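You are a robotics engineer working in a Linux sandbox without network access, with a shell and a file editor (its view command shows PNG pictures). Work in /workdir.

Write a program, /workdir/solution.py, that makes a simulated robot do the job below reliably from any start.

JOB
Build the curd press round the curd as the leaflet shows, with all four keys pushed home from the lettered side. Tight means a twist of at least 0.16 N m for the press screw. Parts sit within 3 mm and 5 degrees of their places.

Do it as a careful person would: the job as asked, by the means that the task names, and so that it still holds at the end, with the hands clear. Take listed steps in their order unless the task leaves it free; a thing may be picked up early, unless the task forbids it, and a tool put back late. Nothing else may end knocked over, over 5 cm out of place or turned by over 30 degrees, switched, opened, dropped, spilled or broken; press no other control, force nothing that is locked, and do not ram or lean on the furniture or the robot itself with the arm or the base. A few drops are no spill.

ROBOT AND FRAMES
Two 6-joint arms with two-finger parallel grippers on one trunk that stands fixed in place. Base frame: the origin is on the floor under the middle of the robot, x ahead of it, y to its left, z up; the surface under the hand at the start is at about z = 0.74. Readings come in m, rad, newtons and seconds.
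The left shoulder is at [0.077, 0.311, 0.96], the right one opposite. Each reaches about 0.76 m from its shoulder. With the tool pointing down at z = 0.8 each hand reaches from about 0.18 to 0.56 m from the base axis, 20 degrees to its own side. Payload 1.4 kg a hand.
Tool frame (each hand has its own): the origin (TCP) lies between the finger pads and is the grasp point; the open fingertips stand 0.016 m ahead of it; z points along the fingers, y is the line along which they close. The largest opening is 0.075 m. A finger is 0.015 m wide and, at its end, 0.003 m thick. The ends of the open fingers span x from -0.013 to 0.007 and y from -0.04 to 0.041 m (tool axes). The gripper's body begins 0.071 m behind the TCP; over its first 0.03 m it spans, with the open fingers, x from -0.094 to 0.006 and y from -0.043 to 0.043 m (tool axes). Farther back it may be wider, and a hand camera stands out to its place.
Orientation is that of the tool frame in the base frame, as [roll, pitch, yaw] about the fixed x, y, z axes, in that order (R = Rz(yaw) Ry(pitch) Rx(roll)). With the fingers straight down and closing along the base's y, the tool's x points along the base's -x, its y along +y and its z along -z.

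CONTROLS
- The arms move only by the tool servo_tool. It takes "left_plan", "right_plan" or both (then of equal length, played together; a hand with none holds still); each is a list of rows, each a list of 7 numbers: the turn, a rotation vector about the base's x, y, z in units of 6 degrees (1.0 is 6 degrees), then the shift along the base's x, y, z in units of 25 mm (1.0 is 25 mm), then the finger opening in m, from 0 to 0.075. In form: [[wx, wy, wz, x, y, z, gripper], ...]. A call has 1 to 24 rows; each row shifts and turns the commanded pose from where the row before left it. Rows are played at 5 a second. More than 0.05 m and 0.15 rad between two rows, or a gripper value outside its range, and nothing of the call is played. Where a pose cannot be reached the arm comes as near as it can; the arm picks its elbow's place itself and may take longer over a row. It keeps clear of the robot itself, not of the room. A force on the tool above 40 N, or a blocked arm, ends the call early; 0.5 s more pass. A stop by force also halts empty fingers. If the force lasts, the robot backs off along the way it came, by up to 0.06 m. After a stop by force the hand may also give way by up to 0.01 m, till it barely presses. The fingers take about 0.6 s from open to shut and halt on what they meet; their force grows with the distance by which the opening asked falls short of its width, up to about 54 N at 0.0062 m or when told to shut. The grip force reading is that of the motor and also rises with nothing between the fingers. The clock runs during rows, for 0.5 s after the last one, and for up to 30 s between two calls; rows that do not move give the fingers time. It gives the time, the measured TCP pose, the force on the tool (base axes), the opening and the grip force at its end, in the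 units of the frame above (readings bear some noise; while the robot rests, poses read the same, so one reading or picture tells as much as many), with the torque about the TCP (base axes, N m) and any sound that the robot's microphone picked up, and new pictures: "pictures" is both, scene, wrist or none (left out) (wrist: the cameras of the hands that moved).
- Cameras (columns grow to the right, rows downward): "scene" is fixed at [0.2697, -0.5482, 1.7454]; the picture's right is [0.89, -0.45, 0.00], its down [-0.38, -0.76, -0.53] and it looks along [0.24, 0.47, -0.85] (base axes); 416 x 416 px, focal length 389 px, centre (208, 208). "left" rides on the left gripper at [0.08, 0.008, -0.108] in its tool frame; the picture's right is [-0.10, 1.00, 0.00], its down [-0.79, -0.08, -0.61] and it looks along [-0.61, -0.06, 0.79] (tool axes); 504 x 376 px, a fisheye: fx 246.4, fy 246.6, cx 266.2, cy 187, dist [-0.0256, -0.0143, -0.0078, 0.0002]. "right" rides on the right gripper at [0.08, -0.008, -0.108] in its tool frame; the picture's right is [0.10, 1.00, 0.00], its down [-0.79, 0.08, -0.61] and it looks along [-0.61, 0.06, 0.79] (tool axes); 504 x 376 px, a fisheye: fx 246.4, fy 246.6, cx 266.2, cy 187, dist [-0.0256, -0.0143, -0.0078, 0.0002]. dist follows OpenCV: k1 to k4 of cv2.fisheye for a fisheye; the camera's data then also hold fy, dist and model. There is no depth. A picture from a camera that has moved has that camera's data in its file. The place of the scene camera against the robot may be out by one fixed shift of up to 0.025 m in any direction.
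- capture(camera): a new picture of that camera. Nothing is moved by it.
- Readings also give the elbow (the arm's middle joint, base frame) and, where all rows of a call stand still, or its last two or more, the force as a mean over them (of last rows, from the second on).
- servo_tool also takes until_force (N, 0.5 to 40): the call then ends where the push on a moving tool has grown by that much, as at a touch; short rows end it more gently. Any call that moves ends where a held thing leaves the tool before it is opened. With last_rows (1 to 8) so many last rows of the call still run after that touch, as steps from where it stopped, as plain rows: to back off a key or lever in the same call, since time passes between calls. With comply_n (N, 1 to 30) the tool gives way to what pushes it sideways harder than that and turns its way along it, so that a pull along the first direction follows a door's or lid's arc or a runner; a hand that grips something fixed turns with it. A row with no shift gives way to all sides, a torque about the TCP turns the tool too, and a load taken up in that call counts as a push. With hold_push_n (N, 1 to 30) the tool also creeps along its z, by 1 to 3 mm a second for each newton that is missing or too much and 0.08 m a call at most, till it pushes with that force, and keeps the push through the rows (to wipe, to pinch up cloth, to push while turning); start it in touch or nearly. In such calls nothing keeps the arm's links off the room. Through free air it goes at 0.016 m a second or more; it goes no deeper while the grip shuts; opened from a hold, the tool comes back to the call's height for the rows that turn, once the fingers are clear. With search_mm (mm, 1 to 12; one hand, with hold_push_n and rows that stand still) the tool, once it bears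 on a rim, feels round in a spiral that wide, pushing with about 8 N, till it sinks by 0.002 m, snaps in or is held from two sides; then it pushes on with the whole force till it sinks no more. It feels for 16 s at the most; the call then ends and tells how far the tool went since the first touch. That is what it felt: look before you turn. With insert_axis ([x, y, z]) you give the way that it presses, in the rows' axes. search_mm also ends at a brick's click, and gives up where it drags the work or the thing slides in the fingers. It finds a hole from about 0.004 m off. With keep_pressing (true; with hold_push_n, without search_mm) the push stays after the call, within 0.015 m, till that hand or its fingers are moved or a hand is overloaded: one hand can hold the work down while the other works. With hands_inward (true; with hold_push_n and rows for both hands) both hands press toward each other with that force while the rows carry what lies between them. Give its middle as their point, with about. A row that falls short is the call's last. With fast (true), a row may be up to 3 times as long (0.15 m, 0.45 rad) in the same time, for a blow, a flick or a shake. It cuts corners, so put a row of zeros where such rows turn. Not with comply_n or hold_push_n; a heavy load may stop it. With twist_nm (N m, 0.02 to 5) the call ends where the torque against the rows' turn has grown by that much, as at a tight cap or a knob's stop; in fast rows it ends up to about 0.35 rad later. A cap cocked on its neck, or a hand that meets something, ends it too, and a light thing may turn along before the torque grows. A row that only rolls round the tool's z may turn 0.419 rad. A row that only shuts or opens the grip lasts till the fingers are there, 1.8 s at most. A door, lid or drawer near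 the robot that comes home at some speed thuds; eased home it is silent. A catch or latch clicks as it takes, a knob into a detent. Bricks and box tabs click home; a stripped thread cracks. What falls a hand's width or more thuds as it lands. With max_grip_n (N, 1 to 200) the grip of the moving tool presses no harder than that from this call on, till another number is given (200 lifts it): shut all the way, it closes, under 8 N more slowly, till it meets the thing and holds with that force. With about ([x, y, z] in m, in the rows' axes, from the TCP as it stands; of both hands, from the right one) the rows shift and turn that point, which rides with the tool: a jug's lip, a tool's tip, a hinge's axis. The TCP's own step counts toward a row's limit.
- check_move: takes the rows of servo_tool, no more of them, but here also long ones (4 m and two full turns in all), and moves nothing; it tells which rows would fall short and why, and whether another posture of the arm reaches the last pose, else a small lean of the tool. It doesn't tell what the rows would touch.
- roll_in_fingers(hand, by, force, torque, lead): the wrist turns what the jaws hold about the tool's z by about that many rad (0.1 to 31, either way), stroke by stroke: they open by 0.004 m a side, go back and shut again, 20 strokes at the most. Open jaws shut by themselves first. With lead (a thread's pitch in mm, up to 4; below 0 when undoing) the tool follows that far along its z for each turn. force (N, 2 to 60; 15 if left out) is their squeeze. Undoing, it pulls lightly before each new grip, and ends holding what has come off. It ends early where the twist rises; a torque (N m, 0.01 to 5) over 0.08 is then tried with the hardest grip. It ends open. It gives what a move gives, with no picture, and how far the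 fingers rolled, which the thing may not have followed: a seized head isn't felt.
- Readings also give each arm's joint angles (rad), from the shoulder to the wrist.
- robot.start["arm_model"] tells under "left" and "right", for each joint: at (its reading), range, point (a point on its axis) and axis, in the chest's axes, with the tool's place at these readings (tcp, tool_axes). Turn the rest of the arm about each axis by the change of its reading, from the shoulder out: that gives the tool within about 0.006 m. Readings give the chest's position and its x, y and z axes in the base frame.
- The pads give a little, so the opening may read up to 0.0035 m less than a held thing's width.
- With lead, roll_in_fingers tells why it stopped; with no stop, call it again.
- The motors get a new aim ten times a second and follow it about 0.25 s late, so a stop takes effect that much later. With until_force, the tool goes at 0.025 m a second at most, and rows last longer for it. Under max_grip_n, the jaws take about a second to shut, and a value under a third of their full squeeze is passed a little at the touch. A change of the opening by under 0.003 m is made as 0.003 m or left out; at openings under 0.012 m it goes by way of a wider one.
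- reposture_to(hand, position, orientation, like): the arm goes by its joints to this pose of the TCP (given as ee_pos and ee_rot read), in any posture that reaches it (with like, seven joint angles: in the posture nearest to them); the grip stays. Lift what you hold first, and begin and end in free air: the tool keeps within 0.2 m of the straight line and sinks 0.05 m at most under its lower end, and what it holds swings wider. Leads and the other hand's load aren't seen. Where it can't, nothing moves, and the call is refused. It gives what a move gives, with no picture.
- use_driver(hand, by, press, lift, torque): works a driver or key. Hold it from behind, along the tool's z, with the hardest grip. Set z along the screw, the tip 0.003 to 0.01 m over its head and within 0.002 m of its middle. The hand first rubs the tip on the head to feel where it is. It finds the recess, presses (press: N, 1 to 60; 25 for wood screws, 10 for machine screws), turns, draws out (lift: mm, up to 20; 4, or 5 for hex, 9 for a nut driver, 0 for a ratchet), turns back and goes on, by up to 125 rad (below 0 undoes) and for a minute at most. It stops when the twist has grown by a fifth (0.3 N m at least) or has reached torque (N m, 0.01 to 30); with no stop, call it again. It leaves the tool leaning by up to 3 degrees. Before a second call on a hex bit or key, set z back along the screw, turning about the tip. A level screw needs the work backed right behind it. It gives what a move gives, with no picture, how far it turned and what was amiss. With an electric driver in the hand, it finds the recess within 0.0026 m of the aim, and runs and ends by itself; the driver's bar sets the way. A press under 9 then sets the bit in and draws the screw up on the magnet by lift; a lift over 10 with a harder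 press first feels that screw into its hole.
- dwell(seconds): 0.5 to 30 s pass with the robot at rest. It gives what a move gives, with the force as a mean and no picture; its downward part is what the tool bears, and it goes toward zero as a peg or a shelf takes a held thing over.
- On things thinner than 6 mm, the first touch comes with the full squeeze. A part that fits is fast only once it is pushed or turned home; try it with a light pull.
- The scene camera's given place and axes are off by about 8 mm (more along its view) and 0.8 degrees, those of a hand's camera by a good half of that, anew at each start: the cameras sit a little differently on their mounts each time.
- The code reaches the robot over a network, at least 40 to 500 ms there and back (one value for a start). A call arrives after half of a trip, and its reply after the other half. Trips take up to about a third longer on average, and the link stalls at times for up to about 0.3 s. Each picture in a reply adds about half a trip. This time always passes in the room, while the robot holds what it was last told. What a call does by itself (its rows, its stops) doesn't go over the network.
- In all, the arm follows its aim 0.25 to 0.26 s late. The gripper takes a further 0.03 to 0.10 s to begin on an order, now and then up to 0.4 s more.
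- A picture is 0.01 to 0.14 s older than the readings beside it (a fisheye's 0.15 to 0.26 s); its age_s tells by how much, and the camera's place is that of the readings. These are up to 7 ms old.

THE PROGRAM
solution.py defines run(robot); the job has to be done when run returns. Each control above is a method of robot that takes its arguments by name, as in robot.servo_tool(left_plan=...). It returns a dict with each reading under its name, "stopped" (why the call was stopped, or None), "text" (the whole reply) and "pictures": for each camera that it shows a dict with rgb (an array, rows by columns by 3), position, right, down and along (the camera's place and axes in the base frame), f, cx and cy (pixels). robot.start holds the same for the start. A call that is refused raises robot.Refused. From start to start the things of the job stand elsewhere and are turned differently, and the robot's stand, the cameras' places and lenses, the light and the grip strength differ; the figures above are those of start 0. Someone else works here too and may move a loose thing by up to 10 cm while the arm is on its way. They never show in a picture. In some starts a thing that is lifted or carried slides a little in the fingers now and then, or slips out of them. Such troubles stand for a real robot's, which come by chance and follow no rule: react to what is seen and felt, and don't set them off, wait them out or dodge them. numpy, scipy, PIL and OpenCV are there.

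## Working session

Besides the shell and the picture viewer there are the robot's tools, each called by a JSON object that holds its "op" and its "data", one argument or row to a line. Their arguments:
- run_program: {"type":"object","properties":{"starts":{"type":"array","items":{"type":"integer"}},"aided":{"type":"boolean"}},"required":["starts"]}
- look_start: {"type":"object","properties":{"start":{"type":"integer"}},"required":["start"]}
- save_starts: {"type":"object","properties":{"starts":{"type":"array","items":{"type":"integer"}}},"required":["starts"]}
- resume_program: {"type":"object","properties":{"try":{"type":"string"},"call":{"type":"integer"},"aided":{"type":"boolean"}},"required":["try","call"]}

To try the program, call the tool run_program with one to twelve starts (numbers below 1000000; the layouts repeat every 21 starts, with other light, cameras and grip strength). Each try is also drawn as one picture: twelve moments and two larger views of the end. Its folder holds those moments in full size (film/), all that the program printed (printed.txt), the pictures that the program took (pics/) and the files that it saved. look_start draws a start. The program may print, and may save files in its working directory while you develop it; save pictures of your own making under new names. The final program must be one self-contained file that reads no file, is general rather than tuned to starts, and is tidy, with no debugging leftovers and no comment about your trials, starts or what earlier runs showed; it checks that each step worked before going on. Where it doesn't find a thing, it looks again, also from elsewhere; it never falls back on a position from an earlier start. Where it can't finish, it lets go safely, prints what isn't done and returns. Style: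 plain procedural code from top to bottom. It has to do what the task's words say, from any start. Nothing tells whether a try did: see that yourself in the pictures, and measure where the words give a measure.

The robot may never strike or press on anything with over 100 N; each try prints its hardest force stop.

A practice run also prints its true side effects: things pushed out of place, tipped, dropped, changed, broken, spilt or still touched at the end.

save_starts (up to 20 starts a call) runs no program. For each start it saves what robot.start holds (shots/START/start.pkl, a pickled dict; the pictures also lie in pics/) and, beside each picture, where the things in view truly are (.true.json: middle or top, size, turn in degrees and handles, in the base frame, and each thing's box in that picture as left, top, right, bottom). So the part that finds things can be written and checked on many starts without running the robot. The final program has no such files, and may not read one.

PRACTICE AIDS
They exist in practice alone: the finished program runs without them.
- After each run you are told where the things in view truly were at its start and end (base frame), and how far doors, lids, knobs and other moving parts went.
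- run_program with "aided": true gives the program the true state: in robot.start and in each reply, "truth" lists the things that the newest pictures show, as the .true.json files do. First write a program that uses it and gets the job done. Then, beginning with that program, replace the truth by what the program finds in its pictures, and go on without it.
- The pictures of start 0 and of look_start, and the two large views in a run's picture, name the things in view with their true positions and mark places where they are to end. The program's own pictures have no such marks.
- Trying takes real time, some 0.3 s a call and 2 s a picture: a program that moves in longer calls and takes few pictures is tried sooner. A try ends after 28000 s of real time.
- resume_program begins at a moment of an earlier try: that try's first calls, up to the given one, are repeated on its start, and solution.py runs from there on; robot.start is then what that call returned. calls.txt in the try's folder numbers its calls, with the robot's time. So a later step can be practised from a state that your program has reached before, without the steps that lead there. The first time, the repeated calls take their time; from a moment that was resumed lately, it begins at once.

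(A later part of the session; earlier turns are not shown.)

```bash
cd /workdir; cat src/k_skills.py src/m_job.py dev/hook.py
```

```text
# ---------------------------------------------------------------- taking and putting

GRIP_FORCES = {"curd": 4.5}
PUSHES = {"curd": 0.5, "base": 1.0, "long key": 8.0, "short key": 8.0}


def lose(thing, why):
    thing.last_seen = carry(pose_of(thing), middle_of(thing.form))
    thing.parent = thing.local = thing.seat = None
    raise Trouble(why)


def way_out(arm, T, width, thing):
    marks = rate_visit(arm, T[None], np.array([width]), obstacles(thing), np.zeros(1))[:, 0]
    return ways_out(T)[marks.argmax()]


def take(arm, thing, grasp):
    """Close the hand on a thing, looking at it twice on the way."""
    tool, width = grasp.tool[0], grasp.width[0]
    planned = pose_of(thing) @ tool
    way = way_out(arm, planned, width, thing)
    make_way(arm, reachable(arm, planned)[None])
    travel(arm, shifted(planned, 45 * MM * way), opening_for(width))
    if thing.seat is None:
        loosen(thing, spread([0.3, 0.3, 1], [1, 1, 0.3]))
    for back in (18 * MM, 0):
        if not look(arm, thing):
            glide(arm, shifted(planned, 45 * MM * way))
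            lose(thing, f"the {thing.name} is not where it was")
        if norm(gap(planned, pose_of(thing) @ tool) * [0.05, 0.05, 0.05, 1, 1, 1]) > 12 * MM:
            raise Trouble(f"the {thing.name} lies otherwise than was thought")
        glide(arm, shifted(pose_of(thing) @ tool, back * way))
    if norm(gap(pose_of(arm), pose_of(thing) @ tool)[3:]) > 1.2 * MM:
        glide(arm, pose_of(thing) @ tool)
    set_fingers(arm, 0, max_grip_n=GRIP_FORCES.get(thing.name, 200))
    if not -4.5 * MM < arm.width - width < 2.5 * MM:
        set_fingers(arm, opening_for(width))
        glide(arm, shifted(planned, 45 * MM * way))
        lose(thing, f"the fingers missed the {thing.name}")
    error = gap(np.eye(4), inv(pose_of(arm)) @ pose_of(thing) @ tool)
    attach(thing, arm, nudged(np.eye(4), error * [0, 1, 0, 1, 0, 1]) @ inv(grasp.gripped[0]), np.zeros((6, 6)))
    loosen(thing, slide_of(thing, [0.7, 2, 0.7], [1.5, 0.4, 1.5]))
    if thing.name == "follower":
        loosen(thing, spread([0, 0, 3], 0, thing.local))
    arm.held, arm.grip_width = thing, arm.width


def lift(arm):
    """Draw the held thing out of its seat or up from where it lies."""
    thing = arm.held
    seat, thing.seat = thing.seat, None
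    out = -seat_way(seat) * max(seat.depth - misfit(thing, seat)[0] + 10 * MM, 25 * MM) if seat else 25 * MM * Z
    glide(arm, shifted(pose_of(arm), out))
    inspect(arm, thing, None)


def inspect(arm, thing, seat):
    """Look at a part, and with both cameras if it has to fit a seat on another; whether it showed."""
    if arm.held is thing:
        if arm.width < arm.grip_width - 5 * MM:
            arm.held = None
            lose(thing, f"the {thing.name} slipped out of the fingers")
        loosen(thing, slide_of(thing, [0.03, 0.4, 0.03], [0.3, 0.02, 0.3]))
    if seat is None or seat.on is None:
        return bool(look(arm, thing))
    built = [part for part in known_things() if part is not thing and (part is seat.on or part.seat and part.seat.final)]
    return thing in look(arm, *built, thing) + look(other_arm(arm), *built, thing)


def station_watcher(arm, seat):
    """Bring the other hand's camera to where it sees the held part go in, from a different side."""
    thing, watcher = arm.held, other_arm(arm)
    inward = (thing.form.points - seat.foot) @ (seat.local[:3, :3].T @ seat.way)
    showing = min(0, misfit(thing, seat)[0] - seat.depth)
    rim = thing.form.points[(inward < showing + 1 * MM) & (inward > showing - 20 * MM)]
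    points = carry(pose_of(thing), rim[::max(1, len(rim) // 24)])
    own = unit(pose_of(arm.camera)[:3, 3] - points.mean(0))
    home = seat_pose(seat) @ inv(thing.local)
    postures = [arm.q, posture(arm, home), posture(arm, shifted(home, 45 * MM * way_out(arm, home, arm.width, thing)))]
    screens = [part for q in postures if np.isfinite(q).all() for part in arm_solids(arm, q, opening_for(arm.width))]
    _, T = best_view(watcher, points, lambda ways: 1.5 * (ways @ own) ** 2 + np.abs(ways[:, 2] - 0.55), screens)
    if T is not None and route(watcher, posture(watcher, T), WIDE) is not None:
        travel(watcher, T, WIDE, insist=False)


def bear(arm, seat, *stages):
    """Move the held part through stages, each a pose for it, a force on its foot and a number of rows."""
    foot = carry(arm.held.local, seat.foot)
    postures, efforts = [arm.q], [arm.command - arm.sag - arm.q]
    for T, force, rows in stages:
        q = reachable(arm, T @ inv(arm.held.local))
        postures.extend(np.linspace(postures[-1], q, rows + 1)[1:])
        efforts.extend(np.linspace(efforts[-1], give(arm, q, force, foot), rows + 1)[1:])
    drive(arm, np.array(postures[1:]), np.array(efforts[1:]))


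def enter(arm, seat):
    """Set the part's toe into the mouth of its seat, slide it into the corner and right it there."""
    way, toeward = seat_way(seat), -pose_of(seat.on)[:3, :3] @ np.sign(seat.aside)
    first = min(seat.depth, 8 * MM)
    bear(arm, seat,
         (entry_pose(seat, 1.5 * MM, 1, 1), 1.5 * way, 5),
         (entry_pose(seat, 1.5 * MM, 0, 1), 1.5 * way + 2 * toeward, 4),
         (entry_pose(seat, 2.5 * MM, 0, 0.5), 2 * way + 2 * toeward, 4),
         (entry_pose(seat, first), 2 * way + 1.5 * toeward, 4),
         (entry_pose(seat, first), 2 * way, 3))


def push(arm, seat):
    """Push the held part along its seat till it is home, rocking it where it sticks."""
    thing, way, stalls = arm.held, seat_way(seat), 0
    short = misfit(thing, seat)[0]
    while short > 1.5 * MM and stalls < 3:
        ahead = entry_pose(seat, min(seat.depth, seat.depth - short + (20 if engaged(thing, seat) else 10) * MM))
        foot = carry(ahead, seat.foot)
        rocks = [(pivot(foot, pose_of(seat.on)[:3, :3] @ np.roll(seat.way, k) * s * 1.5 * DEG) @ ahead, 2 * stalls * way, 2)
                 for s in BOTH for k in (1, 2) if stalls]
        bear(arm, seat, *rocks, (ahead, 2 * stalls * way, 5))
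        short, before = misfit(thing, seat)[0], short
        stalls += short > before - 3 * MM
        if stalls and short > seat.depth - 2 * MM:
            return
    if seat.final or seat.way[2]:
        bear(arm, seat, (seat_pose(seat), PUSHES.get(thing.name, 3.0) * way, 4))


def fits(thing, seat):
    short, beside, angle = misfit(thing, seat)
    if seat.on is None:
        return beside < 15 * MM and angle < 7 * DEG
    return short < (2 if seat.final else 10) * MM and beside < 2.2 * MM and angle < 3.5 * DEG


def release(arm, seat):
    """Open the hand and draw it back."""
    thing, width = arm.held, arm.width
    way = way_out(arm, pose_of(arm), width, thing)
    attach(thing, seat.on, inv(pose_of(seat.on)) @ pose_of(thing), spread(1, 1))
    arm.held, thing.seat = None, seat
    if seat.on is None:
        lay(thing, thing.local, 1.5, 1.5)
    set_fingers(arm, opening_for(width + 2 * MM))
    glide(arm, shifted(pose_of(arm), 45 * MM * way))


def put(arm, seat):
    """Bring the held part into a seat, let go of it and see that it sits there."""
    thing = arm.held
    inside_already = engaged(thing, seat)
    if not inside_already:
        make_way(arm, reachable(arm, seat_pose(seat) @ inv(thing.local))[None])
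        travel(arm, entry_pose(seat, -15 * MM, 1, 1) @ inv(thing.local))
    if seat.on is not None:
        station_watcher(arm, seat)
    inspect(arm, thing, seat)
    for _ in range(0 if inside_already else 3):
        glide(arm, entry_pose(seat, -4 * MM, 1, 1) @ inv(thing.local))
        if seat.on is None:
            break
        inspect(arm, thing, seat)
        if norm(carry(pose_of(thing), seat.foot) - carry(entry_pose(seat, -4 * MM, 1, 1), seat.foot)) < 1.2 * MM:
            break
    start = seat.depth - misfit(thing, seat)[0]
    if seat.aside.any() and not inside_already:
        enter(arm, seat)
    push(arm, seat)
    bear(arm, seat, (pose_of(thing), np.zeros(3), 3))
    if seat.on is not None:
        loosen(job.base, spread([0, 0, 0.1], [0.3, 0.3, 0]))
        loosen(thing, slide_of(thing, [0.3, 1.5, 0.3], [0.7, 0.1, 0.7]))
        inspect(arm, thing, seat)
    if not fits(thing, seat):
        glide(arm, entry_pose(seat, start - 3 * MM * (not inside_already)) @ inv(thing.local))
        raise Trouble(f"the {thing.name} did not go home")
    release(arm, seat)
    if not inspect(arm, thing, seat) and seat.on is None:
        lose(thing, f"the {thing.name} is not where it was put")
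    if not fits(thing, seat):
        thing.seat = Node(**{**vars(seat), "final": False})
        raise Trouble(f"the {thing.name} has not stayed in its place")


def install(thing, seats, stops=()):
    """Get a part into one of its seats, whatever it takes: searching, taking it anew, trying again."""
    for _ in range(10):
        try:
            if thing.local is None:
                seek(thing)
                if thing is job.base:
                    find_lettered_side()
            plan = plan_move(thing, seats, stops)
            if plan.arm.held is None:
                take(plan.arm, thing, plan.grasp)
                if not engaged(thing, plan.seat):
                    lift(plan.arm)
                    plan = plan_move(thing, seats, stops)
            put(plan.arm, plan.seat)
            if plan.seat in seats:
                return
        except Trouble as trouble:
            print(f"Trying again: {trouble}")
    raise Trouble(f"the {thing.name} could not be put in its place")


# ---------------------------------------------------------------- the job

HALF_TURNS = [rz(0), rz(np.pi)]
KEY_TURNS = [ry(k * np.pi / 2) for k in range(4)]


def begin(robot):
    job.robot, job.covariance, job.nodes, job.things = robot, np.zeros((0, 0)), [], []
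    job.arms = [add_arm(name) for name in HANDS]
    job.trays, job.base = [add_thing(name + " tray") for name in HANDS], add_thing("base")
    take_readings(robot.start)
    for arm in job.arms:
        arm.q_seen, arm.command, arm.opening, arm.sag, arm.effort = arm.q, arm.q, WIDE, np.zeros(6), np.zeros(6)


def survey():
    """Look over the table with both hands and find the base, the trays and the parts."""
    views = {arm: {} for arm in job.arms}
    for first, round_ in zip((True, False, False), ((1, 1), (0, 2), (2, 0))):
        for arm, k in zip(job.arms, round_):
            travel(arm, lookouts(arm)[k], WIDE)
            picture = job.robot.capture(camera=arm.name)["pictures"][arm.name]
            if first:
                find_camera(arm, picture)
            take_view(arm, picture)
            views[arm][k] = keep_view(arm)
    if not find(job.base, [views[arm][0] for arm in job.arms], ((0.33, -0.2), (0.66, 0.2)), count=3):
        seek(job.base)
    for arm, tray, names in zip(job.arms, job.trays, (("curd", "plate", "follower", "pad"), ("beam", "screw"))):
        middle, over, far = (views[arm][k] for k in range(3))
        get_bearings(over)
        observe(over, job.base)
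        if not find_tray(arm, tray, [over, middle, far]):
            raise Trouble(f"the {tray.name} is nowhere to be seen")
        for name in names:
            find(add_thing(name, arm.side), [middle, over, far], side_region(arm, inner=0.03))


def find_lettered_side():
    """Look at a long side of the base, and turn what is known of it so that its -y is the side with the keyholes."""
    base, votes = job.base, []
    options = []
    for arm, side in itertools.product(job.arms, BOTH):
        T = pose_of(base)
        holes = carry(T, np.array([[x, 66.5 * side, -18.7] for x in (-100, -90, 90, 100)]) * MM)
        options.append((*best_view(arm, holes, lambda ways: 2.5 - 2.5 * side * ways @ T[:3, 1]), arm))
    for _, T, arm in sorted(options, key=lambda option: option[0]):
        if T is None:
            break
        travel(arm, T, WIDE)
        if not look(arm, base):
            lose(base, "the base is not where it was")
        votes += keyhole_signs(arm.view, base)
        total = sum(vote * weight for vote, weight in votes)
        if abs(total) > max(2.5, 0.6 * sum(weight for _, weight in votes)):
            base.local = base.local @ frame(R=HALF_TURNS[int(total < 0)])
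            return
    raise Trouble("the keyholes of the base do not show")


def base_seats():
    """Places on the bare table between the trays where both arms reach the press, its lettered side to the right."""
    x, y, yaw = np.array(list(itertools.product(range(400, 461, 10), range(-100, 101, 5), (-25, -20, -15, -10, -5)))).T
    cost = np.abs(x - 420) / 40 + np.abs(y) / 100 + np.abs(yaw + 15) / 20
    poses = frame(np.column_stack([x * MM, y * MM, np.full(len(x), TABLE + 45 * MM)]), rz(yaw * DEG))
    rim = carry(poses, BASE.points[BASE.points[:, 2] < -39 * MM][::3])
    for solids, wanted in (([(tray.form, tray.local) for tray in job.trays], 12 * MM), (obstacles(job.base, *job.trays), 30 * MM)):
        room = clearance(rim + 5 * MM * Z, 0, solids, floor=0)
        cost += np.where(room > 5 * MM, np.maximum(1 - room / wanted, 0), np.inf)
    return [seat_for(job.base, None, poses[k, :3, 3] / MM, poses[k, :3, :3], cost=cost[k]) for k in np.argsort(cost)[:3] if np.isfinite(cost[k])]


def parts(name):
    """The parts of a kind, the nearest first."""
    return sorted((thing for thing in job.things if thing.name == name), key=lambda thing: np.inf if thing.local is None else pose_of(thing)[0, 3])


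def fit_part(thing, on, place, turns, way, depth, lead=(0, 0, 0), stops=()):
    install(thing, [seat_for(thing, on, place, R, way, depth, lead) for R in turns], stops)


def build():
    """The steps of the leaflet; of each pair, the far one goes in first."""
    base = job.base
    (plate,), (curd,), (follower,), (pad,), (beam,) = map(parts, ("plate", "curd", "follower", "pad", "beam"))
    side_boards, end_boards, uprights, long_keys, short_keys = map(parts, ("side board", "end board", "upright", "long key", "short key"))
    find_lettered_side()
    install(base, base_seats())
    fit_part(plate, base, (0, 0, -3), HALF_TURNS, -Z, 3, (2, 0, 0))
    fit_part(curd, base, (0, 0, 8), HALF_TURNS, -Z, 5)
    for board, side, R in zip(side_boards, BOTH, HALF_TURNS):
        fit_part(board, base, (0, 37.4 * side, -12), [R], -Z, 12, (2, -1.3 * side, 0))
    for board, end in zip(end_boards, (1, -1)):
        fit_part(board, base, (50 * end, 0, 0), HALF_TURNS, -Z, 62, (1.3, -1.5, 0))
    fit_part(follower, base, (0, 0, 48), HALF_TURNS, -Z, 14, (1.5, -1.5, 0))
    fit_part(pad, follower, (0, 0, 23), [rz(k * np.pi / 2) for k in range(4)], -Z, 8, follower.local[:3, :3].T.round() @ [1.5, 0, 0])
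    for upright, end in zip(uprights, (1, -1)):
        fit_part(upright, base, (100 * end, 0, -32), HALF_TURNS, -Z, 32, (1.8, 1.8, 0))
    for key, end in zip(long_keys, (1, -1)):
        halfway = [seat_for(key, base, (100 * end, -95, -18.7), R, Y, 58, final=False, cost=0.5) for R in KEY_TURNS]
        fit_part(key, base, (100 * end, -65, -18.7), KEY_TURNS, Y, 88, stops=halfway)
    fit_part(beam, base, (0, 0, 100.5), HALF_TURNS, -Z, 46)
    for key, upright in zip(short_keys, uprights):
        flip = HALF_TURNS[int(upright.local[0, 0] < 0)]
        fit_part(key, upright, flip @ [0, -20, 159.5], [flip @ R for R in KEY_TURNS], flip.round() @ Y, 31)


def run(robot):
    begin(robot)
    try:
        survey()
        build()
    except Trouble as trouble:
        print(f"The press is not finished: {trouble}")
    for arm in job.arms:
        travel(arm, rest_pose(arm), insist=False)


# ================================================================ DEV HOOK
import os, sys, pickle, time, types, glob, traceback, json
np.set_printoptions(precision=2, suppress=True, linewidth=200)
_m = types.ModuleType('solmod'); _m.Node = Node; Node.__module__ = 'solmod'; sys.modules['solmod'] = _m
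D = SimpleNamespace(calls=0, t=0.0, log=open('log.txt', 'w', buffering=1), step=0, skip=0, t0=time.time(), start=int(os.getcwd().split('start')[-1]), notes=[])
D.cfg = json.load(open('/workdir/dev/cfg.json'))
os.makedirs('v', exist_ok=True)
_STATIC = {**{('kind', n): k for n, k in KINDS.items()}, **{('form', n): k.form for n, k in KINDS.items()}}
def say(*a): print_(f'{D.calls:4d} {D.t:6.1f}', *a, file=D.log)
print_ = print
def print(*a):
    say('PRINT', *a); print_(f'[{D.calls}]', *a)
class _P(pickle.Pickler):
    def persistent_id(self, o):
        if o is job.robot or isinstance(o, SimpleNamespace) and hasattr(o, 'slopes'): return ('none', '')
        for k, v in _STATIC.items():
            if o is v: return k
class _U(pickle.Unpickler):
    def persistent_load(self, k): return _STATIC.get(tuple(k))
def checkpoint(tag):
    say('CHECKPOINT', tag)
    with open(f'ck_{D.calls:04d}.pkl', 'wb') as f: _P(f).dump((D.t, D.calls, D.step, vars(job)))
class _R:
    def __init__(s, r): s.r = r; s.start = r.start; s.Refused = r.Refused
    def __getattr__(s, n):
        def f(**k):
            D.calls += 1
            r = getattr(s.r, n)(**k); D.t = r.get('time', D.t); D.last = r
            if r.get('stopped'): say('STOPPED', r['stopped'])
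            for line in r.get('text', '').split('\n'):
                if 'sound' in line or 'heard' in line or 'short' in line or 'note' in line: say('TEXT', line)
            if n == 'capture': D.pic = r['pictures'][k['camera']]
            return r
        return f
_begin, _survey, _install, _parts, _lettered, _follow, _track, _look, _bear, _put, _take, _plan, _find, _setf, _run, _fits = (
    begin, survey, install, parts, find_lettered_side, follow, track, look, bear, put, take, plan_move, find, set_fingers, run, fits)
def begin(robot):
    _begin(_R(robot)); job.memo = {}
    if robot.start['time'] > 0:
        best = None
        for f in sorted(glob.glob(f'/workdir/runs/*_start{D.start}/ck_*.pkl')):
            c = _U(open(f, 'rb')).load()
            if abs(c[0] - robot.start['time']) < 0.06 and np.abs(c[3]['arms'][0].q - job.arms[0].q).max() + np.abs(c[3]['arms'][1].q - job.arms[1].q).max() < 0.004: best = c
        r = job.robot; D.t, D.calls, D.skip, state = best
        vars(job).update(state); job.robot = r; take_readings(robot.start); say('RESUMED')
def survey():
    if not D.skip: _survey()
def parts(name):
    if name not in job.memo: job.memo[name] = _parts(name)
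    return job.memo[name]
def find_lettered_side():
    if D.step >= D.skip:
        _lettered(); say('LETTERED yaw', round(yaw_of(job.base.local) / DEG))
def install(thing, seats, stops=()):
    D.step += 1
    if D.step < D.skip: return
    if D.step > D.cfg.get('last', 99): raise Trouble('dev stop')
    say('=====', D.step, thing.name); checkpoint('install'); t = D.t
    _install(thing, seats, stops); D.notes.append(f'{thing.name[:2]}{D.t - t:.0f}')
def put(arm, seat):
    checkpoint('put'); _put(arm, seat)
def plan_move(thing, seats, stops=()):
    P = _plan(thing, seats, stops); T = pose_of(thing) @ P.grasp.tool[0]
    say('plan', thing.name, P.arm.name, round(P.mark, 2), 'direct' if P.seat in seats else 'staging', 'pt', carry(P.grasp.gripped[0], PAD_POINT * Z) / MM,
        'lean', round(np.arccos(-T[2, 2]) / DEG), 'skew', round(norm(gap(P.grasp.tool[0], P.grasp.gripped[0])[:3]) / DEG), 'seat', seat_pose(P.seat)[:3, 3] / MM)
    return P
def follow(arm, path, pace=1.0):
    sag = arm.sag
    try: _follow(arm, path, pace)
    finally:
        e = gap(tool_at(arm, path[-1]), tool_at(arm, arm.q))
        say('move', arm.name[0], 'at', pose_of(arm)[:3, 3].round(3) * 1000, 'len', round(norm(gap(*tool_at(arm, path[[0, -1]]))[3:]) / MM), 'err', (e[3:] / MM).round(1), 'sag', (arm.sag / MM).round(0), 'w', round(arm.width / MM, 1))
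def set_fingers(arm, opening, **o):
    q = arm.q; _setf(arm, opening, **o); say('fingers', arm.name[0], round(opening / MM, 1), '->', round(arm.width / MM, 1), 'F', D.last[arm.name + '_gripper_force'], 'moved', (gap(tool_at(arm, q), pose_of(arm))[3:] / MM).round(1))
def rel(thing, seat):
    e = gap(seat_pose(seat) @ frame(seat.foot), pose_of(thing) @ frame(seat.foot)); R = pose_of(seat.on)[:3, :3].T
    return f'foot {(R @ e[3:] / MM).round(1)} rot {(R @ e[:3] / DEG).round(1)}'
def bear(arm, seat, *stages):
    before = rel(arm.held, seat)
    _bear(arm, seat, *stages); say('bear', len(stages), before, '->', rel(arm.held, seat), 'F', stages[-1][1].round(1), 'read', arm.force)
def fits(thing, seat):
    r = _fits(thing, seat); say('fits', r, rel(thing, seat)); return r
def track(view, thing):
    T = inv(pose_of(view.camera)) @ pose_of(thing); f = sighting(view, thing); r = _track(view, thing)
    view.pose = pose_of(view.camera); e = gap(view.pose @ T @ frame(middle_of(thing.form)), pose_of(thing) @ frame(middle_of(thing.form)))
    D.seen.append(f'{thing.name[:6]}{"" if r else "!"} {f.score:.2f}/{f.length:.0f}/{f.strain:.0f} d{norm(e[3:]) / MM:.1f},{norm(e[:3]) / DEG:.1f}')
    return r
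def draw(view, name):
    view.pose = pose_of(view.camera); im = cv2.resize(view.rgb, None, fx=2, fy=2, interpolation=cv2.INTER_CUBIC)
    for t in known_things():
        p, _, _ = outline(view, t.form, pose_of(t), in_the_way(t, view))
        for u, v in ((pixels(view, carry(inv(view.pose) @ pose_of(t), p)) + .5) * 2).astype(int):
            im[v, u] = (255, 0, 255) if t.parent in job.arms else (0, 255, 255)
    cv2.imwrite(f'v/{D.calls:04d}{name}.jpg', im[:620, :, ::-1], [cv2.IMWRITE_JPEG_QUALITY, 92, cv2.IMWRITE_JPEG_SAMPLING_FACTOR, cv2.IMWRITE_JPEG_SAMPLING_FACTOR_444])
def look(arm, *things):
    D.seen = []
    with open(f'v/{D.calls + 1:04d}.pkl', 'wb') as f: _P(f).dump((D.t, D.calls, D.step, {**vars(job), 'covariance': job.covariance.astype(np.float64)}) if D.cfg.get('states') else None)
    r = _look(arm, *things); say('look', arm.name[0], ' | '.join(D.seen)); draw(arm.view, arm.name[0])
    if arm.held is not None: say('   in hand', (arm.held.local[:3, 3] / MM).round(1), (turn_of(arm.held.local[:3, :3] @ D.__dict__.get('R0', np.eye(3)).T) / DEG).round(1))
    return r
def take(arm, thing, grasp):
    D.R0 = inv(grasp.gripped[0])[:3, :3]; _take(arm, thing, grasp)
def find(thing, views, region, rests=None, count=6):
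    r = _find(thing, views, region, rests, count); say('find', thing.name, r, round(thing.mark, 2), r and (carry(pose_of(thing), middle_of(thing.form)) / MM).round()); return r
def run(robot):
    try: _run(robot)
    except Exception:
        say(traceback.format_exc()); print_(traceback.format_exc()[-600:])
    print_(' '.join(D.notes), f'calls {D.calls} t {D.t:.0f} real {time.time() - D.t0:.0f}')
```

```bash
cd /workdir; cat dev/exp3.py dev/x6.py dev/x7.py; ls runs; sed -n 1,140p runs/010_start1/log.txt | cut -c1-200
```

```text
import pickle,os
def run(robot):
    begin(robot);arm=job.arms[0];out=[];s=int(os.getcwd().split('start')[-1])
    rng=np.random.default_rng(1)
    home=posture(arm,frame([.42,.02,.88],aim(-15,5)))
    send(arm,list(np.linspace(arm.command,home,20)[1:]))
    C=[chain(1,home)[2]]
    def go(steps,tag,**o):
        steps=np.array(steps,float)
        r=robot.servo_tool(left_plan=[[*map(float,x/ROW_UNITS),.075] for x in steps],**o);take_readings(r)
        for x in steps: C[0]=nudged(C[0],x)
        out.append((tag,steps,C[0],chain(1,arm.q)[2],r))
    z=np.zeros(6);ez=np.r_[0,0,0,0,0,1.]*MM;ey=np.r_[0,0,0,0,1.,0]*MM;ex=np.r_[0,0,0,1.,0,0]*MM
    def rnd(k=1): return gap(C[0],nudged(chain(1,home)[2],rng.normal(size=6)*np.r_[[.5*DEG]*3,[4*MM]*3]*k))
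    if s==0:
        for size in (.001,.01,.1,.3,1):
            for k in range(12): go([ez*size,z],f'z{size}')
        for size in (.3,1):
            for k in range(12): go([ey*size,z],f'y{size}')
        for k in range(16): go([(ez*5+ex*3)*(-1)**k,z],'toggle')
    if s==1:
        for k in range(16): go([rnd(),z],'plain')
        for k in range(16): go([rnd()]+[ez*.01*(-1)**i for i in range(6)],'tiny')
        for k in range(16): d=rnd();go([d/10]*10+[z],'slow')
        for k in range(16): go([rnd(),z],'until',until_force=40)
        for k in range(16): go([rnd(),z],'fast',fast=True)
    if s==2:
        for k in range(16): go([rnd(),z],'comply',comply_n=30)
        for k in range(16): go([rnd(),z],'twist',twist_nm=5)
        for k in range(16): go([rnd(),z],'about',about=[0,0,-.01])
        for k in range(16):
            T=shifted(nudged(C[0],rnd()),[.06,.3,.96])
            try:
                r=robot.reposture_to(hand='left',position=T[:3,3].tolist(),orientation=Rotation.from_matrix(T[:3,:3]).as_euler('xyz').tolist());take_readings(r)
                C[0]=shifted(T,[-.06,-.3,-.96]);out.append(('repost',None,C[0],chain(1,arm.q)[2],r))
            except Exception as e: print(str(e)[:100]);break
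    pickle.dump(out,open('moves.pkl','wb'))
exec(open('/workdir/dev/t.py').read())
im=np.full((2*330,6*330,3),255,np.uint8)
for r,s in enumerate((0,4)):
    M=pk(f'runs/011_start{s}/moves.pkl')
    for j in range(6):
        cx,cy=j*330+165,r*330+165
        cv2.line(im,(cx-160,cy),(cx+160,cy),(180,180,180));cv2.line(im,(cx,cy-160),(cx,cy+160),(180,180,180))
        for v in (-10,-5,5,10): cv2.line(im,(cx-160,cy+v*10),(cx+160,cy+v*10),(230,230,230))
        for (tag,c0,C,q),prev in zip(M[1:],M):
            x=(C[-1][j]-prev[3][j])*1e3;y=(C[-1][j]-q[j])*1e3
            col={'n1':(255,0,0),'n3':(0,160,0),'n6':(0,0,255),'still':(0,0,0),'dither0':(255,0,255),'dither1':(255,160,0),'creep':(0,200,200)}[tag]
            cv2.circle(im,(int(cx+np.clip(x*3.5,-160,160)),int(cy-y*10)),3,col,-1)
    for tag in ('dither0','dither1'):
        e=np.array([(C[-1]-q)*1e3 for t,_,C,q in M if t==tag]);print(s,tag,e.mean(0).round(1),e.std(0).round(1))
    print('still',np.array([(q-p[3])*1e3 for (t,_,C,q),p in zip(M[1:],M) if t=='still']).std(0))
    if s==0:
        for t,_,C,q in M[-27:]: print(((C[-1]-q)*1e3).round(1),((q-M[-28][3])*1e3).round(1))
Image.fromarray(im).save('tmp/a.png')
exec(open('/workdir/dev/truth.py').read())
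np.set_printoptions(precision=1,floatmode='fixed',sign=' ')
for s in (0,1,2):
  M=pk(f'runs/012_start{s}/moves.pkl')
  for tag in dict.fromkeys(m[0] for m in M):
    I=[i for i,m in enumerate(M) if m[0]==tag]
    E=np.array([gap(M[i][2],M[i][3])*1e3 for i in I])
    print(tag,'off mean',E.mean(0),'std',E.std(0),'dt',round((M[I[-1]][4]['time']-M[I[0]][4]['time'])/(len(I)-1),1))
    if s==0:
        P=np.array([gap(M[I[0]-1 if I[0] else 0][3],M[i][3])[3:]*1e3 for i in I])
        for a in range(3): print('    ',P[:,a])
002_start1
003_start0
004_start0
005_start0
006_start1
006_start10
006_start13
006_start3
006_start5
006_start6
007_start0
007_start1
007_start2
007_start3
008_start0
008_start1
008_start2
008_start3
008_start4
008_start5
008_start6
008_start7
008_start8
008_start9
009_start10
009_start11
009_start12
009_start13
009_start14
009_start15
009_start16
009_start17
009_start18
009_start19
010_start0
010_start1
010_start2
010_start4
011_start0
011_start4
012_start0
012_start1
012_start2
   1    1.8 move l at [361. 331. 989.] len 110 err [ 1.2  0.7 -0.8] sag [ 1. -6.  5. -0. -2.  3.] w 75.0
   3    4.6 move r at [ 359. -330.  989.] len 137 err [-0.6  0.5 -0.8] sag [-3. -5.  2. -5. -2.  1.] w 75.0
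   5    7.5 move l at [ 419.  149. 1001.] len 190 err [-1.1 -1.1  0.6] sag [-2. -4.  4. -1.  0. -2.] w 75.0
   7    9.8 move r at [ 481. -350.  982.] len 123 err [ 1.5 -0.1  1.5] sag [-1. -7. 10. -6.  1. -1.] w 75.0
   9   12.5 move l at [478. 350. 979.] len 211 err [-2.3 -0.  -0.5] sag [-0.  3. -7. -0.  2.  1.] w 75.0
  11   15.3 move r at [ 420. -151. 1001.] len 210 err [-0.2 -0.8  1.3] sag [-1. -1.  6. -4. -1.  2.] w 75.0
  12   15.3 find base True 0.72 [501.  82. 765.]
  12   15.3 find left tray True 0.53 [476. 384. 745.]
  12   15.3 find curd True 0.59 [342. 389. 767.]
  12   15.3 find plate True 0.7 [464. 471. 755.]
  12   15.3 find follower True 0.64 [421. 269. 764.]
  12   15.3 find pad False 0.0 False
  12   15.3 find right tray True 0.46 [ 469. -255.  745.]
  12   15.3 find beam True 0.74 [ 575. -279.  760.]
  12   15.3 find screw True 0.5 [ 392. -356.  759.]
  13   43.2 move l at [445. 160. 814.] len 252 err [ 1.5  0.7 -0.5] sag [ 0. -1. -0. -5. -3.  0.] w 75.0
  14   43.2 look l base 0.85/1723/8 d1.5,0.4
  14   43.2 LETTERED yaw 44
  14   43.2 ===== 1 base
  14   43.2 CHECKPOINT install
  14   43.2 plan base left -0.0 direct pt [ 0.  0. -4.] lean 6 skew 0 seat [420.   0. 785.]
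  15   48.3 move l at [497.  75. 836.] len 102 err [ 0.3 -1.5  0.4] sag [ 0.  1. -3.  1.  6. -0.] w 69.0
  16   48.3 look l base 0.81/1662/13 d0.5,0.7
  17   50.7 move l at [499.  80. 809.] len 23 err [-0.1  1.3  0.1] sag [  2.   8. -16.   9.   4.   3.] w 69.0
  18   50.7 look l base 0.84/1700/34 d2.2,0.4
  19   52.9 move l at [500.  79. 792.] len 18 err [-0.5 -1.2  0.6] sag [ -1.   8. -14.   7.   4.   3.] w 69.0
  20   54.4 move l at [500.  80. 790.] len 1 err [-0.5 -0.2 -1.3] sag [ -2.   4. -10.   4.   3.   0.] w 69.0
  21   56.0 fingers l 0.0 -> 60.2 F 59.5 moved [-0.1  0.2 -0. ]
  22   57.7 move l at [497.  81. 807.] len 25 err [-2.2  1.  -8.3] sag [ -0. -22.   4.  -7.   7.   0.] w 60.2
  23   57.7 look l base 0.86/1581/1 d0.9,0.6
  23   57.7    in hand [-1.4 -0.   5.4] [ 0.6  0.  -0. ]
  23   57.7 plan base left -0.0 direct pt [-0.92  0.08 -4.77] lean 6 skew 0 seat [420.   0. 785.]
  23   57.7 CHECKPOINT put
  24   61.8 move r at [ 291. -450.  999.] len 324 err [ 0.7  0.4 -0.6] sag [-1. -4.  7. -4.  1. -3.] w 75.0
  25   63.3 move r at [ 289. -450. 1000.] len 1 err [-0.8 -0.  -0.4] sag [-0. -4.  5. -4. -0. -5.] w 75.0
  26   66.8 move l at [418.   1. 811.] len 113 err [0.4 0.8 0.4] sag [  0. -16.  -5.  -0.   2.  -6.] w 60.2
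  27   66.8 look l base 0.81/1576/0 d0.1,0.1
  27   66.8    in hand [-1.4 -0.1  5.4] [ 0.5 -0.1 -0. ]
  28   69.1 move l at [418.   2. 801.] len 12 err [0.2 1.7 1.7] sag [  1.  -9. -12.  -0.  -1.   2.] w 60.2
  29   71.0 bear 1 foot [ 0.3  1.8 10.7] rot [ 0.2 -0.2 -0.4] -> foot [-2.9  3.9  0.1] rot [ 0.6  0.6 -0.3] F [ 0.  0. -0.] read [-3.8  2.4 -1.4]
  30   72.8 bear 1 foot [-2.9  3.9  0.1] rot [ 0.6  0.6 -0.3] -> foot [-2.2  4.3  0.8] rot [ 0.5  0.8 -0.3] F [ 0.  0. -1.] read [ 8.8 -7.1 -2.1]
  31   74.3 bear 1 foot [-2.2  4.3  0.8] rot [ 0.5  0.8 -0.3] -> foot [-2.6  4.8  0.3] rot [ 0.7  0.8 -0.2] F [0. 0. 0.] read [-9.6  7.3 -2.8]
  31   74.3 fits True foot [-2.6  4.8  0.3] rot [ 0.7  0.8 -0.2]
  32   75.7 fingers l 71.2 -> 71.0 F 0.0 moved [-0.1  0.3 -0.3]
  33   77.8 move l at [415.   2. 841.] len 45 err [ 2.6 -2.9  5.4] sag [ 1. -3.  1. -2.  2.  2.] w 71.0
  34   77.8 look l base 0.85/1616/8 d0.5,0.6
  34   77.8 fits True foot [-2.2  3.5 -0. ] rot [ 0.3  0.1 -0.4]
  34   77.8 ===== 2 plate
  34   77.8 CHECKPOINT install
  34   77.8 plan plate left -0.33 direct pt [ 0.   0.  10.5] lean 6 skew 0 seat [417.9    3.3  781.99]
  35   81.0 move r at [ 290. -450. 1001.] len 1 err [0.2 0.1 0.6] sag [-1.  1.  3. -1. -1. -5.] w 75.0
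  36   86.1 move l at [465. 467. 816.] len 467 err [0.4 0.7 0.4] sag [ 1. -2.  1.  1.  1.  5.] w 66.1
  37   86.1 look l plate 0.80/696/2 d0.6,0.2
  38   88.5 move l at [464. 467. 788.] len 29 err [-0.6 -1.5 -0. ] sag [-1.  1. -5.  2.  2.  2.] w 66.1
  39   88.5 look l plate 0.74/790/1 d0.5,0.1
  40   90.9 move l at [464. 471. 770.] len 18 err [-0.8  0.5 -0.1] sag [ 2. -1. -1. -4.  4. -1.] w 66.1
  41   92.5 fingers l 0.0 -> 56.2 F 58.9 moved [ 0.1  0.1 -0.4]
  42   94.1 move l at [465. 471. 794.] len 25 err [ 1.3  0.3 -0.6] sag [ 2. -0. -6.  6.  5. -2.] w 56.2
  43   94.1 look l plate 0.74/859/0 d0.1,0.3
  43   94.1    in hand [ 1.6 -0.  19.9] [-0.1 -0.2  0.2]
  43   94.1 plan plate left -0.01 direct pt [ 0.64  0.06 10.03] lean 6 skew 0 seat [418.     3.25 781.98]
  43   94.1 CHECKPOINT put
  45  102.8 move l at [419.   2. 823.] len 471 err [ 0.6 -0.7  0.7] sag [  0.   7. -20.  15.   3.  -1.] w 56.2
  46  106.3 move r at [ 420. -135.  812.] len 389 err [-0.8 -1.5 -2.4] sag [ 1. -5.  4. -4. -1.  6.] w 75.0
  47  106.3 look l base 0.87/1195/3 d0.3,0.3 | plate 0.73/858/0 d0.3,0.1
  47  106.3    in hand [ 1.7 -0.  19.7] [-0.  -0.2  0.2]
  48  106.3 look r base 0.76/1155/5 d2.0,0.2 | plate 0.66/364/7 d1.0,0.3
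  49  110.0 move l at [419.   3. 812.] len 12 err [0.4 0.2 1. ] sag [ 0.  2. -6.  1.  1.  0.] w 56.2
  50  110.0 look l base 0.87/1262/2 d0.4,0.0 | plate 0.75/862/1 d0.1,0.1
  50  110.0    in hand [ 1.9  0.  19.4] [-0.1 -0.1  0.2]
  51  110.0 look r base 0.77/1130/3 d0.5,0.1 | plate 0.59/372/3 d0.5,0.1
  52  116.8 bear 5 foot [2.2 0.5 9.8] rot [ 0.1 -2.6 -0.1] -> foot [0.9 2.5 2.9] rot [ 0.6 -0.4 -0. ] F [-0.  0. -2.] read [ 5.6 -4.8  2.1]
  53  118.7 bear 1 foot [0.9 2.5 2.9] rot [ 0.6 -0.4 -0. ] -> foot [ 1.2 -0.3  4.3] rot [ 0.1 -0.3  0.1] F [-0.  0. -0.] read [ 1.4 -0.2  0.8]
  54  120.2 bear 1 foot [ 1.2 -0.3  4.3] rot [ 0.1 -0.3  0.1] -> foot [ 1.6 -0.1  3.9] rot [ 0.2 -0.3  0.2] F [0. 0. 0.] read [ 0.7 -1.  -0.4]
  55  120.2 look l base 0.88/1341/4 d1.0,0.0 | plate 0.75/850/1 d0.3,0.7
  55  120.2    in hand [ 2.1  0.  19.2] [0.1 0.5 0.3]
  56  120.2 look r base 0.77/1126/4 d0.5,0.1 | plate 0.49/385/5 d0.4,0.3
  56  120.2 fits False foot [ 1.  -1.1  3.7] rot [0.1 0.2 0.1]
  57  123.5 move l at [417.   4. 812.] len 9 err [-1.   1.2 -2.3] sag [ 1. -3. -7. -1.  2.  2.] w 56.2
  57  123.5 PRINT Trying again: the plate did not go home
  57  123.5 plan plate left -0.03 direct pt [1.07 0.01 9.52] lean 6 skew 0 seat [418.09   3.17 782.04]
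  57  123.5 CHECKPOINT put
  58  125.2 move l at [420.   2. 823.] len 10 err [ 0.5 -1.1  1.4] sag [ 2. -4. -0. -4.  7.  3.] w 56.0
  59  126.9 move r at [ 421. -134.  816.] len 6 err [ 0.6 -0.1  1. ] sag [ 3. -4.  6. -6.  1. -0.] w 75.0
  60  126.9 look l base 0.86/1154/2 d0.8,0.1 | plate 0.76/860/1 d0.1,0.1
  60  126.9    in hand [ 2.1 -0.  19.3] [-0.1  0.3  0.2]
  61  126.9 look r base 0.75/1138/20 d1.3,0.1 | plate 0.67/368/9 d0.7,0.2
  62  130.4 move l at [419.   3. 810.] len 13 err [-0.2  0.3 -0.3] sag [  2.   3. -14.   7.   6.   3.] w 56.0
  63  130.4 look l base 0.88/1276/2 d0.2,0.0 | plate 0.78/860/0 d0.1,0.1
  63  130.4    in hand [ 2.  -0.  19.4] [-0.   0.3  0.2]
  64  130.4 look r base 0.75/1123/7 d0.3,0.0 | plate 0.63/354/1 d0.2,0.1
  65  137.4 bear 5 foot [1.6 0.1 9.1] rot [-0.1 -3.   0. ] -> foot [2.7 0.4 2.4] rot [ 0.5 -0.8 -0.1] F [-0.  0. -2.] read [-9.8  7.1  0.7]
  66  139.3 bear 1 foot [2.7 0.4 2.4] rot [ 0.5 -0.8 -0.1] -> foot [ 2.8 -0.5  2.8] rot [ 0.3 -0.8  0. ] F [-0.  0. -0.] read [ 3.  -2.7 -0.9]
  67  141.0 bear 1 foot [ 2.8 -0.5  2.8] rot [ 0.3 -0.8  0. ] -> foot [3.2 0.2 3.5] rot [ 0.6 -0.9  0.1] F [0. 0. 0.] read [-1.2  1.8 -0.7]
  68  141.0 look l base 0.86/1297/0 d0.2,0.0 | plate 0.80/853/0 d0.1,0.2
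  68  141.0    in hand [ 2.  -0.  19.4] [-0.   0.4  0.2]
  69  141.0 look r base 0.77/1124/3 d0.4,0.1 | plate 0.56/377/1 d0.1,0.2
  69  141.0 fits False foot [3.3 0.2 3.2] rot [ 0.8 -0.7  0. ]
  70  144.3 move l at [420.   3. 816.] len 9 err [ 2.4 -0.2  2. ] sag [ 2.  1. -1.  1. -2.  5.] w 56.2
  70  144.3 PRINT Trying again: the plate did not go home
  70  144.3 plan plate left -0.03 direct pt [0.88 0.04 9.61] lean 7 skew 0 seat [418.01   3.05 782.07]
  70  144.3 CHECKPOINT put
  71  146.0 move l at [416.   3. 819.] len 6 err [-3.2  0.4 -2.4] sag [  0.   6. -20.  10.   3.  -1.] w 56.0
  72  147.8 move r at [ 416. -132.  812.] len 7 err [-0.7  0.5  0.6] sag [ 2.  1. -2.  1.  3. -1.] w 75.0
  73  147.8 look l base 0.88/1244/1 d0.5,0.1 | plate 0.78/851/1 d0.1,0.1
  73  147.8    in hand [ 1.9 -0.  19.5] [-0.1  0.5  0.2]
  74  147.8 look r base 0.79/1108/5 d0.7,0.1 | plate 0.71/365/11 d0.8,0.2
  75  151.2 move l at [421.   2. 813.] len 9 err [ 2.4 -0.7  2.3] sag [ 3.  2. -3.  1.  6.  0.] w 56.0
  76  151.2 look l base 0.86/1247/21 d1.4,0.1 | plate 0.75/847/0 d0.1,0.2
  76  151.2    in hand [ 2.   0.  19.3] [-0.1  0.5  0.2]
  77  151.2 look r base 0.77/1126/2 d0.2,0.0 | plate 0.64/376/3 d0.2,0.1
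  78  154.6 move l at [417.   3. 809.] len 4 err [-1.7  0.1 -1.6] sag [ 1.  1. -8.  2.  7.  1.] w 56.0
  79  154.6 look l base 0.88/1280/4 d0.5,0.1 | plate 0.74/849/1 d0.1,0.0
  79  154.6    in hand [ 2.  -0.  19.4] [-0.   0.4  0.2]
  80  154.6 look r base 0.76/1086/2 d0.1,0.0 | plate 0.62/374/1 d0.2,0.0
  81  158.1 move l at [420.   3. 813.] len 3 err [ 1.3 -0.3  2.6] sag [ 1.  6. -7.  3.  3.  1.] w 56.0
  82  158.1 look l base 0.86/1249/1 d0.3,0.0 | plate 0.76/850/0 d0.1,0.1
  82  158.1    in hand [ 2.  -0.  19.4] [-0.   0.5  0.2]
  83  158.1 look r base 0.77/1124/2 d0.1,0.0 | plate 0.66/373/2 d0.1,0.1
  84  164.8 bear 5 foot [ 3.3 -0.  11.6] rot [ 0.  -3.3  0. ] -> foot [0.  1.6 0.8] rot [ 0.4 -0.1 -0.2] F [-0.  0. -2.] read [-1.6  0.2  0.4]
  85  166.4 bear 1 foot [0.  1.6 0.8] rot [ 0.4 -0.1 -0.2] -> foot [-0.6 -0.1  0.2] rot [ 0.1 -0.1 -0.1] F [-0.  0. -3.] read [ 0.7 -0.2  4.3]
  86  168.0 bear 1 foot [-0.6 -0.1  0.2] rot [ 0.1 -0.1 -0.1] -> foot [-0.2 -0.   0.8] rot [ 0.1 -0.5 -0.2] F [0. 0. 0.] read [ 0.1  0.  -0.5]
  87  168.0 look l base 0.87/1213/2 d0.5,0.1 | plate 0.80/731/0 d0.2,0.1
  87  168.0    in hand [ 1.9 -0.  19.5] [0.1 0.4 0.3]
  88  168.0 look r base 0.77/1079/2 d0.3,0.0 | plate 0.63/250/2 d0.3,0.1
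  88  168.0 fits True foot [0.4 0.4 0.8] rot [ 0.1 -0.5 -0.2]
  89  171.1 fingers l 67.0 -> 67.0 F 0.1 moved [ 0.6 -0.6  0.2]
  90  173.2 move l at [413.   5. 846.] len 45 err [-0.   0.8 -1.7] sag [  2.   5. -13.   8.   1.   2.] w 67.0
  91  173.2 look l base 0.89/1214/0 d0.2,0.0 | plate 0.75/705/2 d0.6,1.1
  92  173.2 look r base 0.78/1195/1 d0.1,0.0 | plate 0.65/431/4 d0.8,0.4
  92  173.2 fits True foot [ 0.5  0.3 -0.2] rot [ 0.1  0.3 -0.3]
  92  173.2 ===== 3 curd
  92  173.2 CHECKPOINT install
  92  173.2 plan curd left -0.0 direct pt [ 0.  0. 20.] lean 7 skew 0 seat [417.88   3.02 793.09]
  93  178.8 move r at [ 290. -449. 1000.] len 390 err [ 0.   0.6 -0.1] sag [-1.  6. -8.  6.  1.  1.] w 75.0
  94  182.3 move l at [337. 386. 822.] len 389 err [1.  0.3 0.6] sag [ 3.  1. -4.  0.  2.  4.] w 63.0
  95  182.3 look l curd 0.68/488/7 d1.0,1.7
  96  185.0 move l at [338. 388. 796.] len 29 err [-0.8  0.6  0.4] sag [ 1.  1. -2. -6. -5.  3.] w 63.0
  97  185.0 look l curd 0.61/540/3 d0.8,0.2
  98  187.3 move l at [341. 388. 778.] len 18 err [0.3 0.1 0.2] sag [ 3.  2. -2. -5. -3.  3.] w 63.0
```

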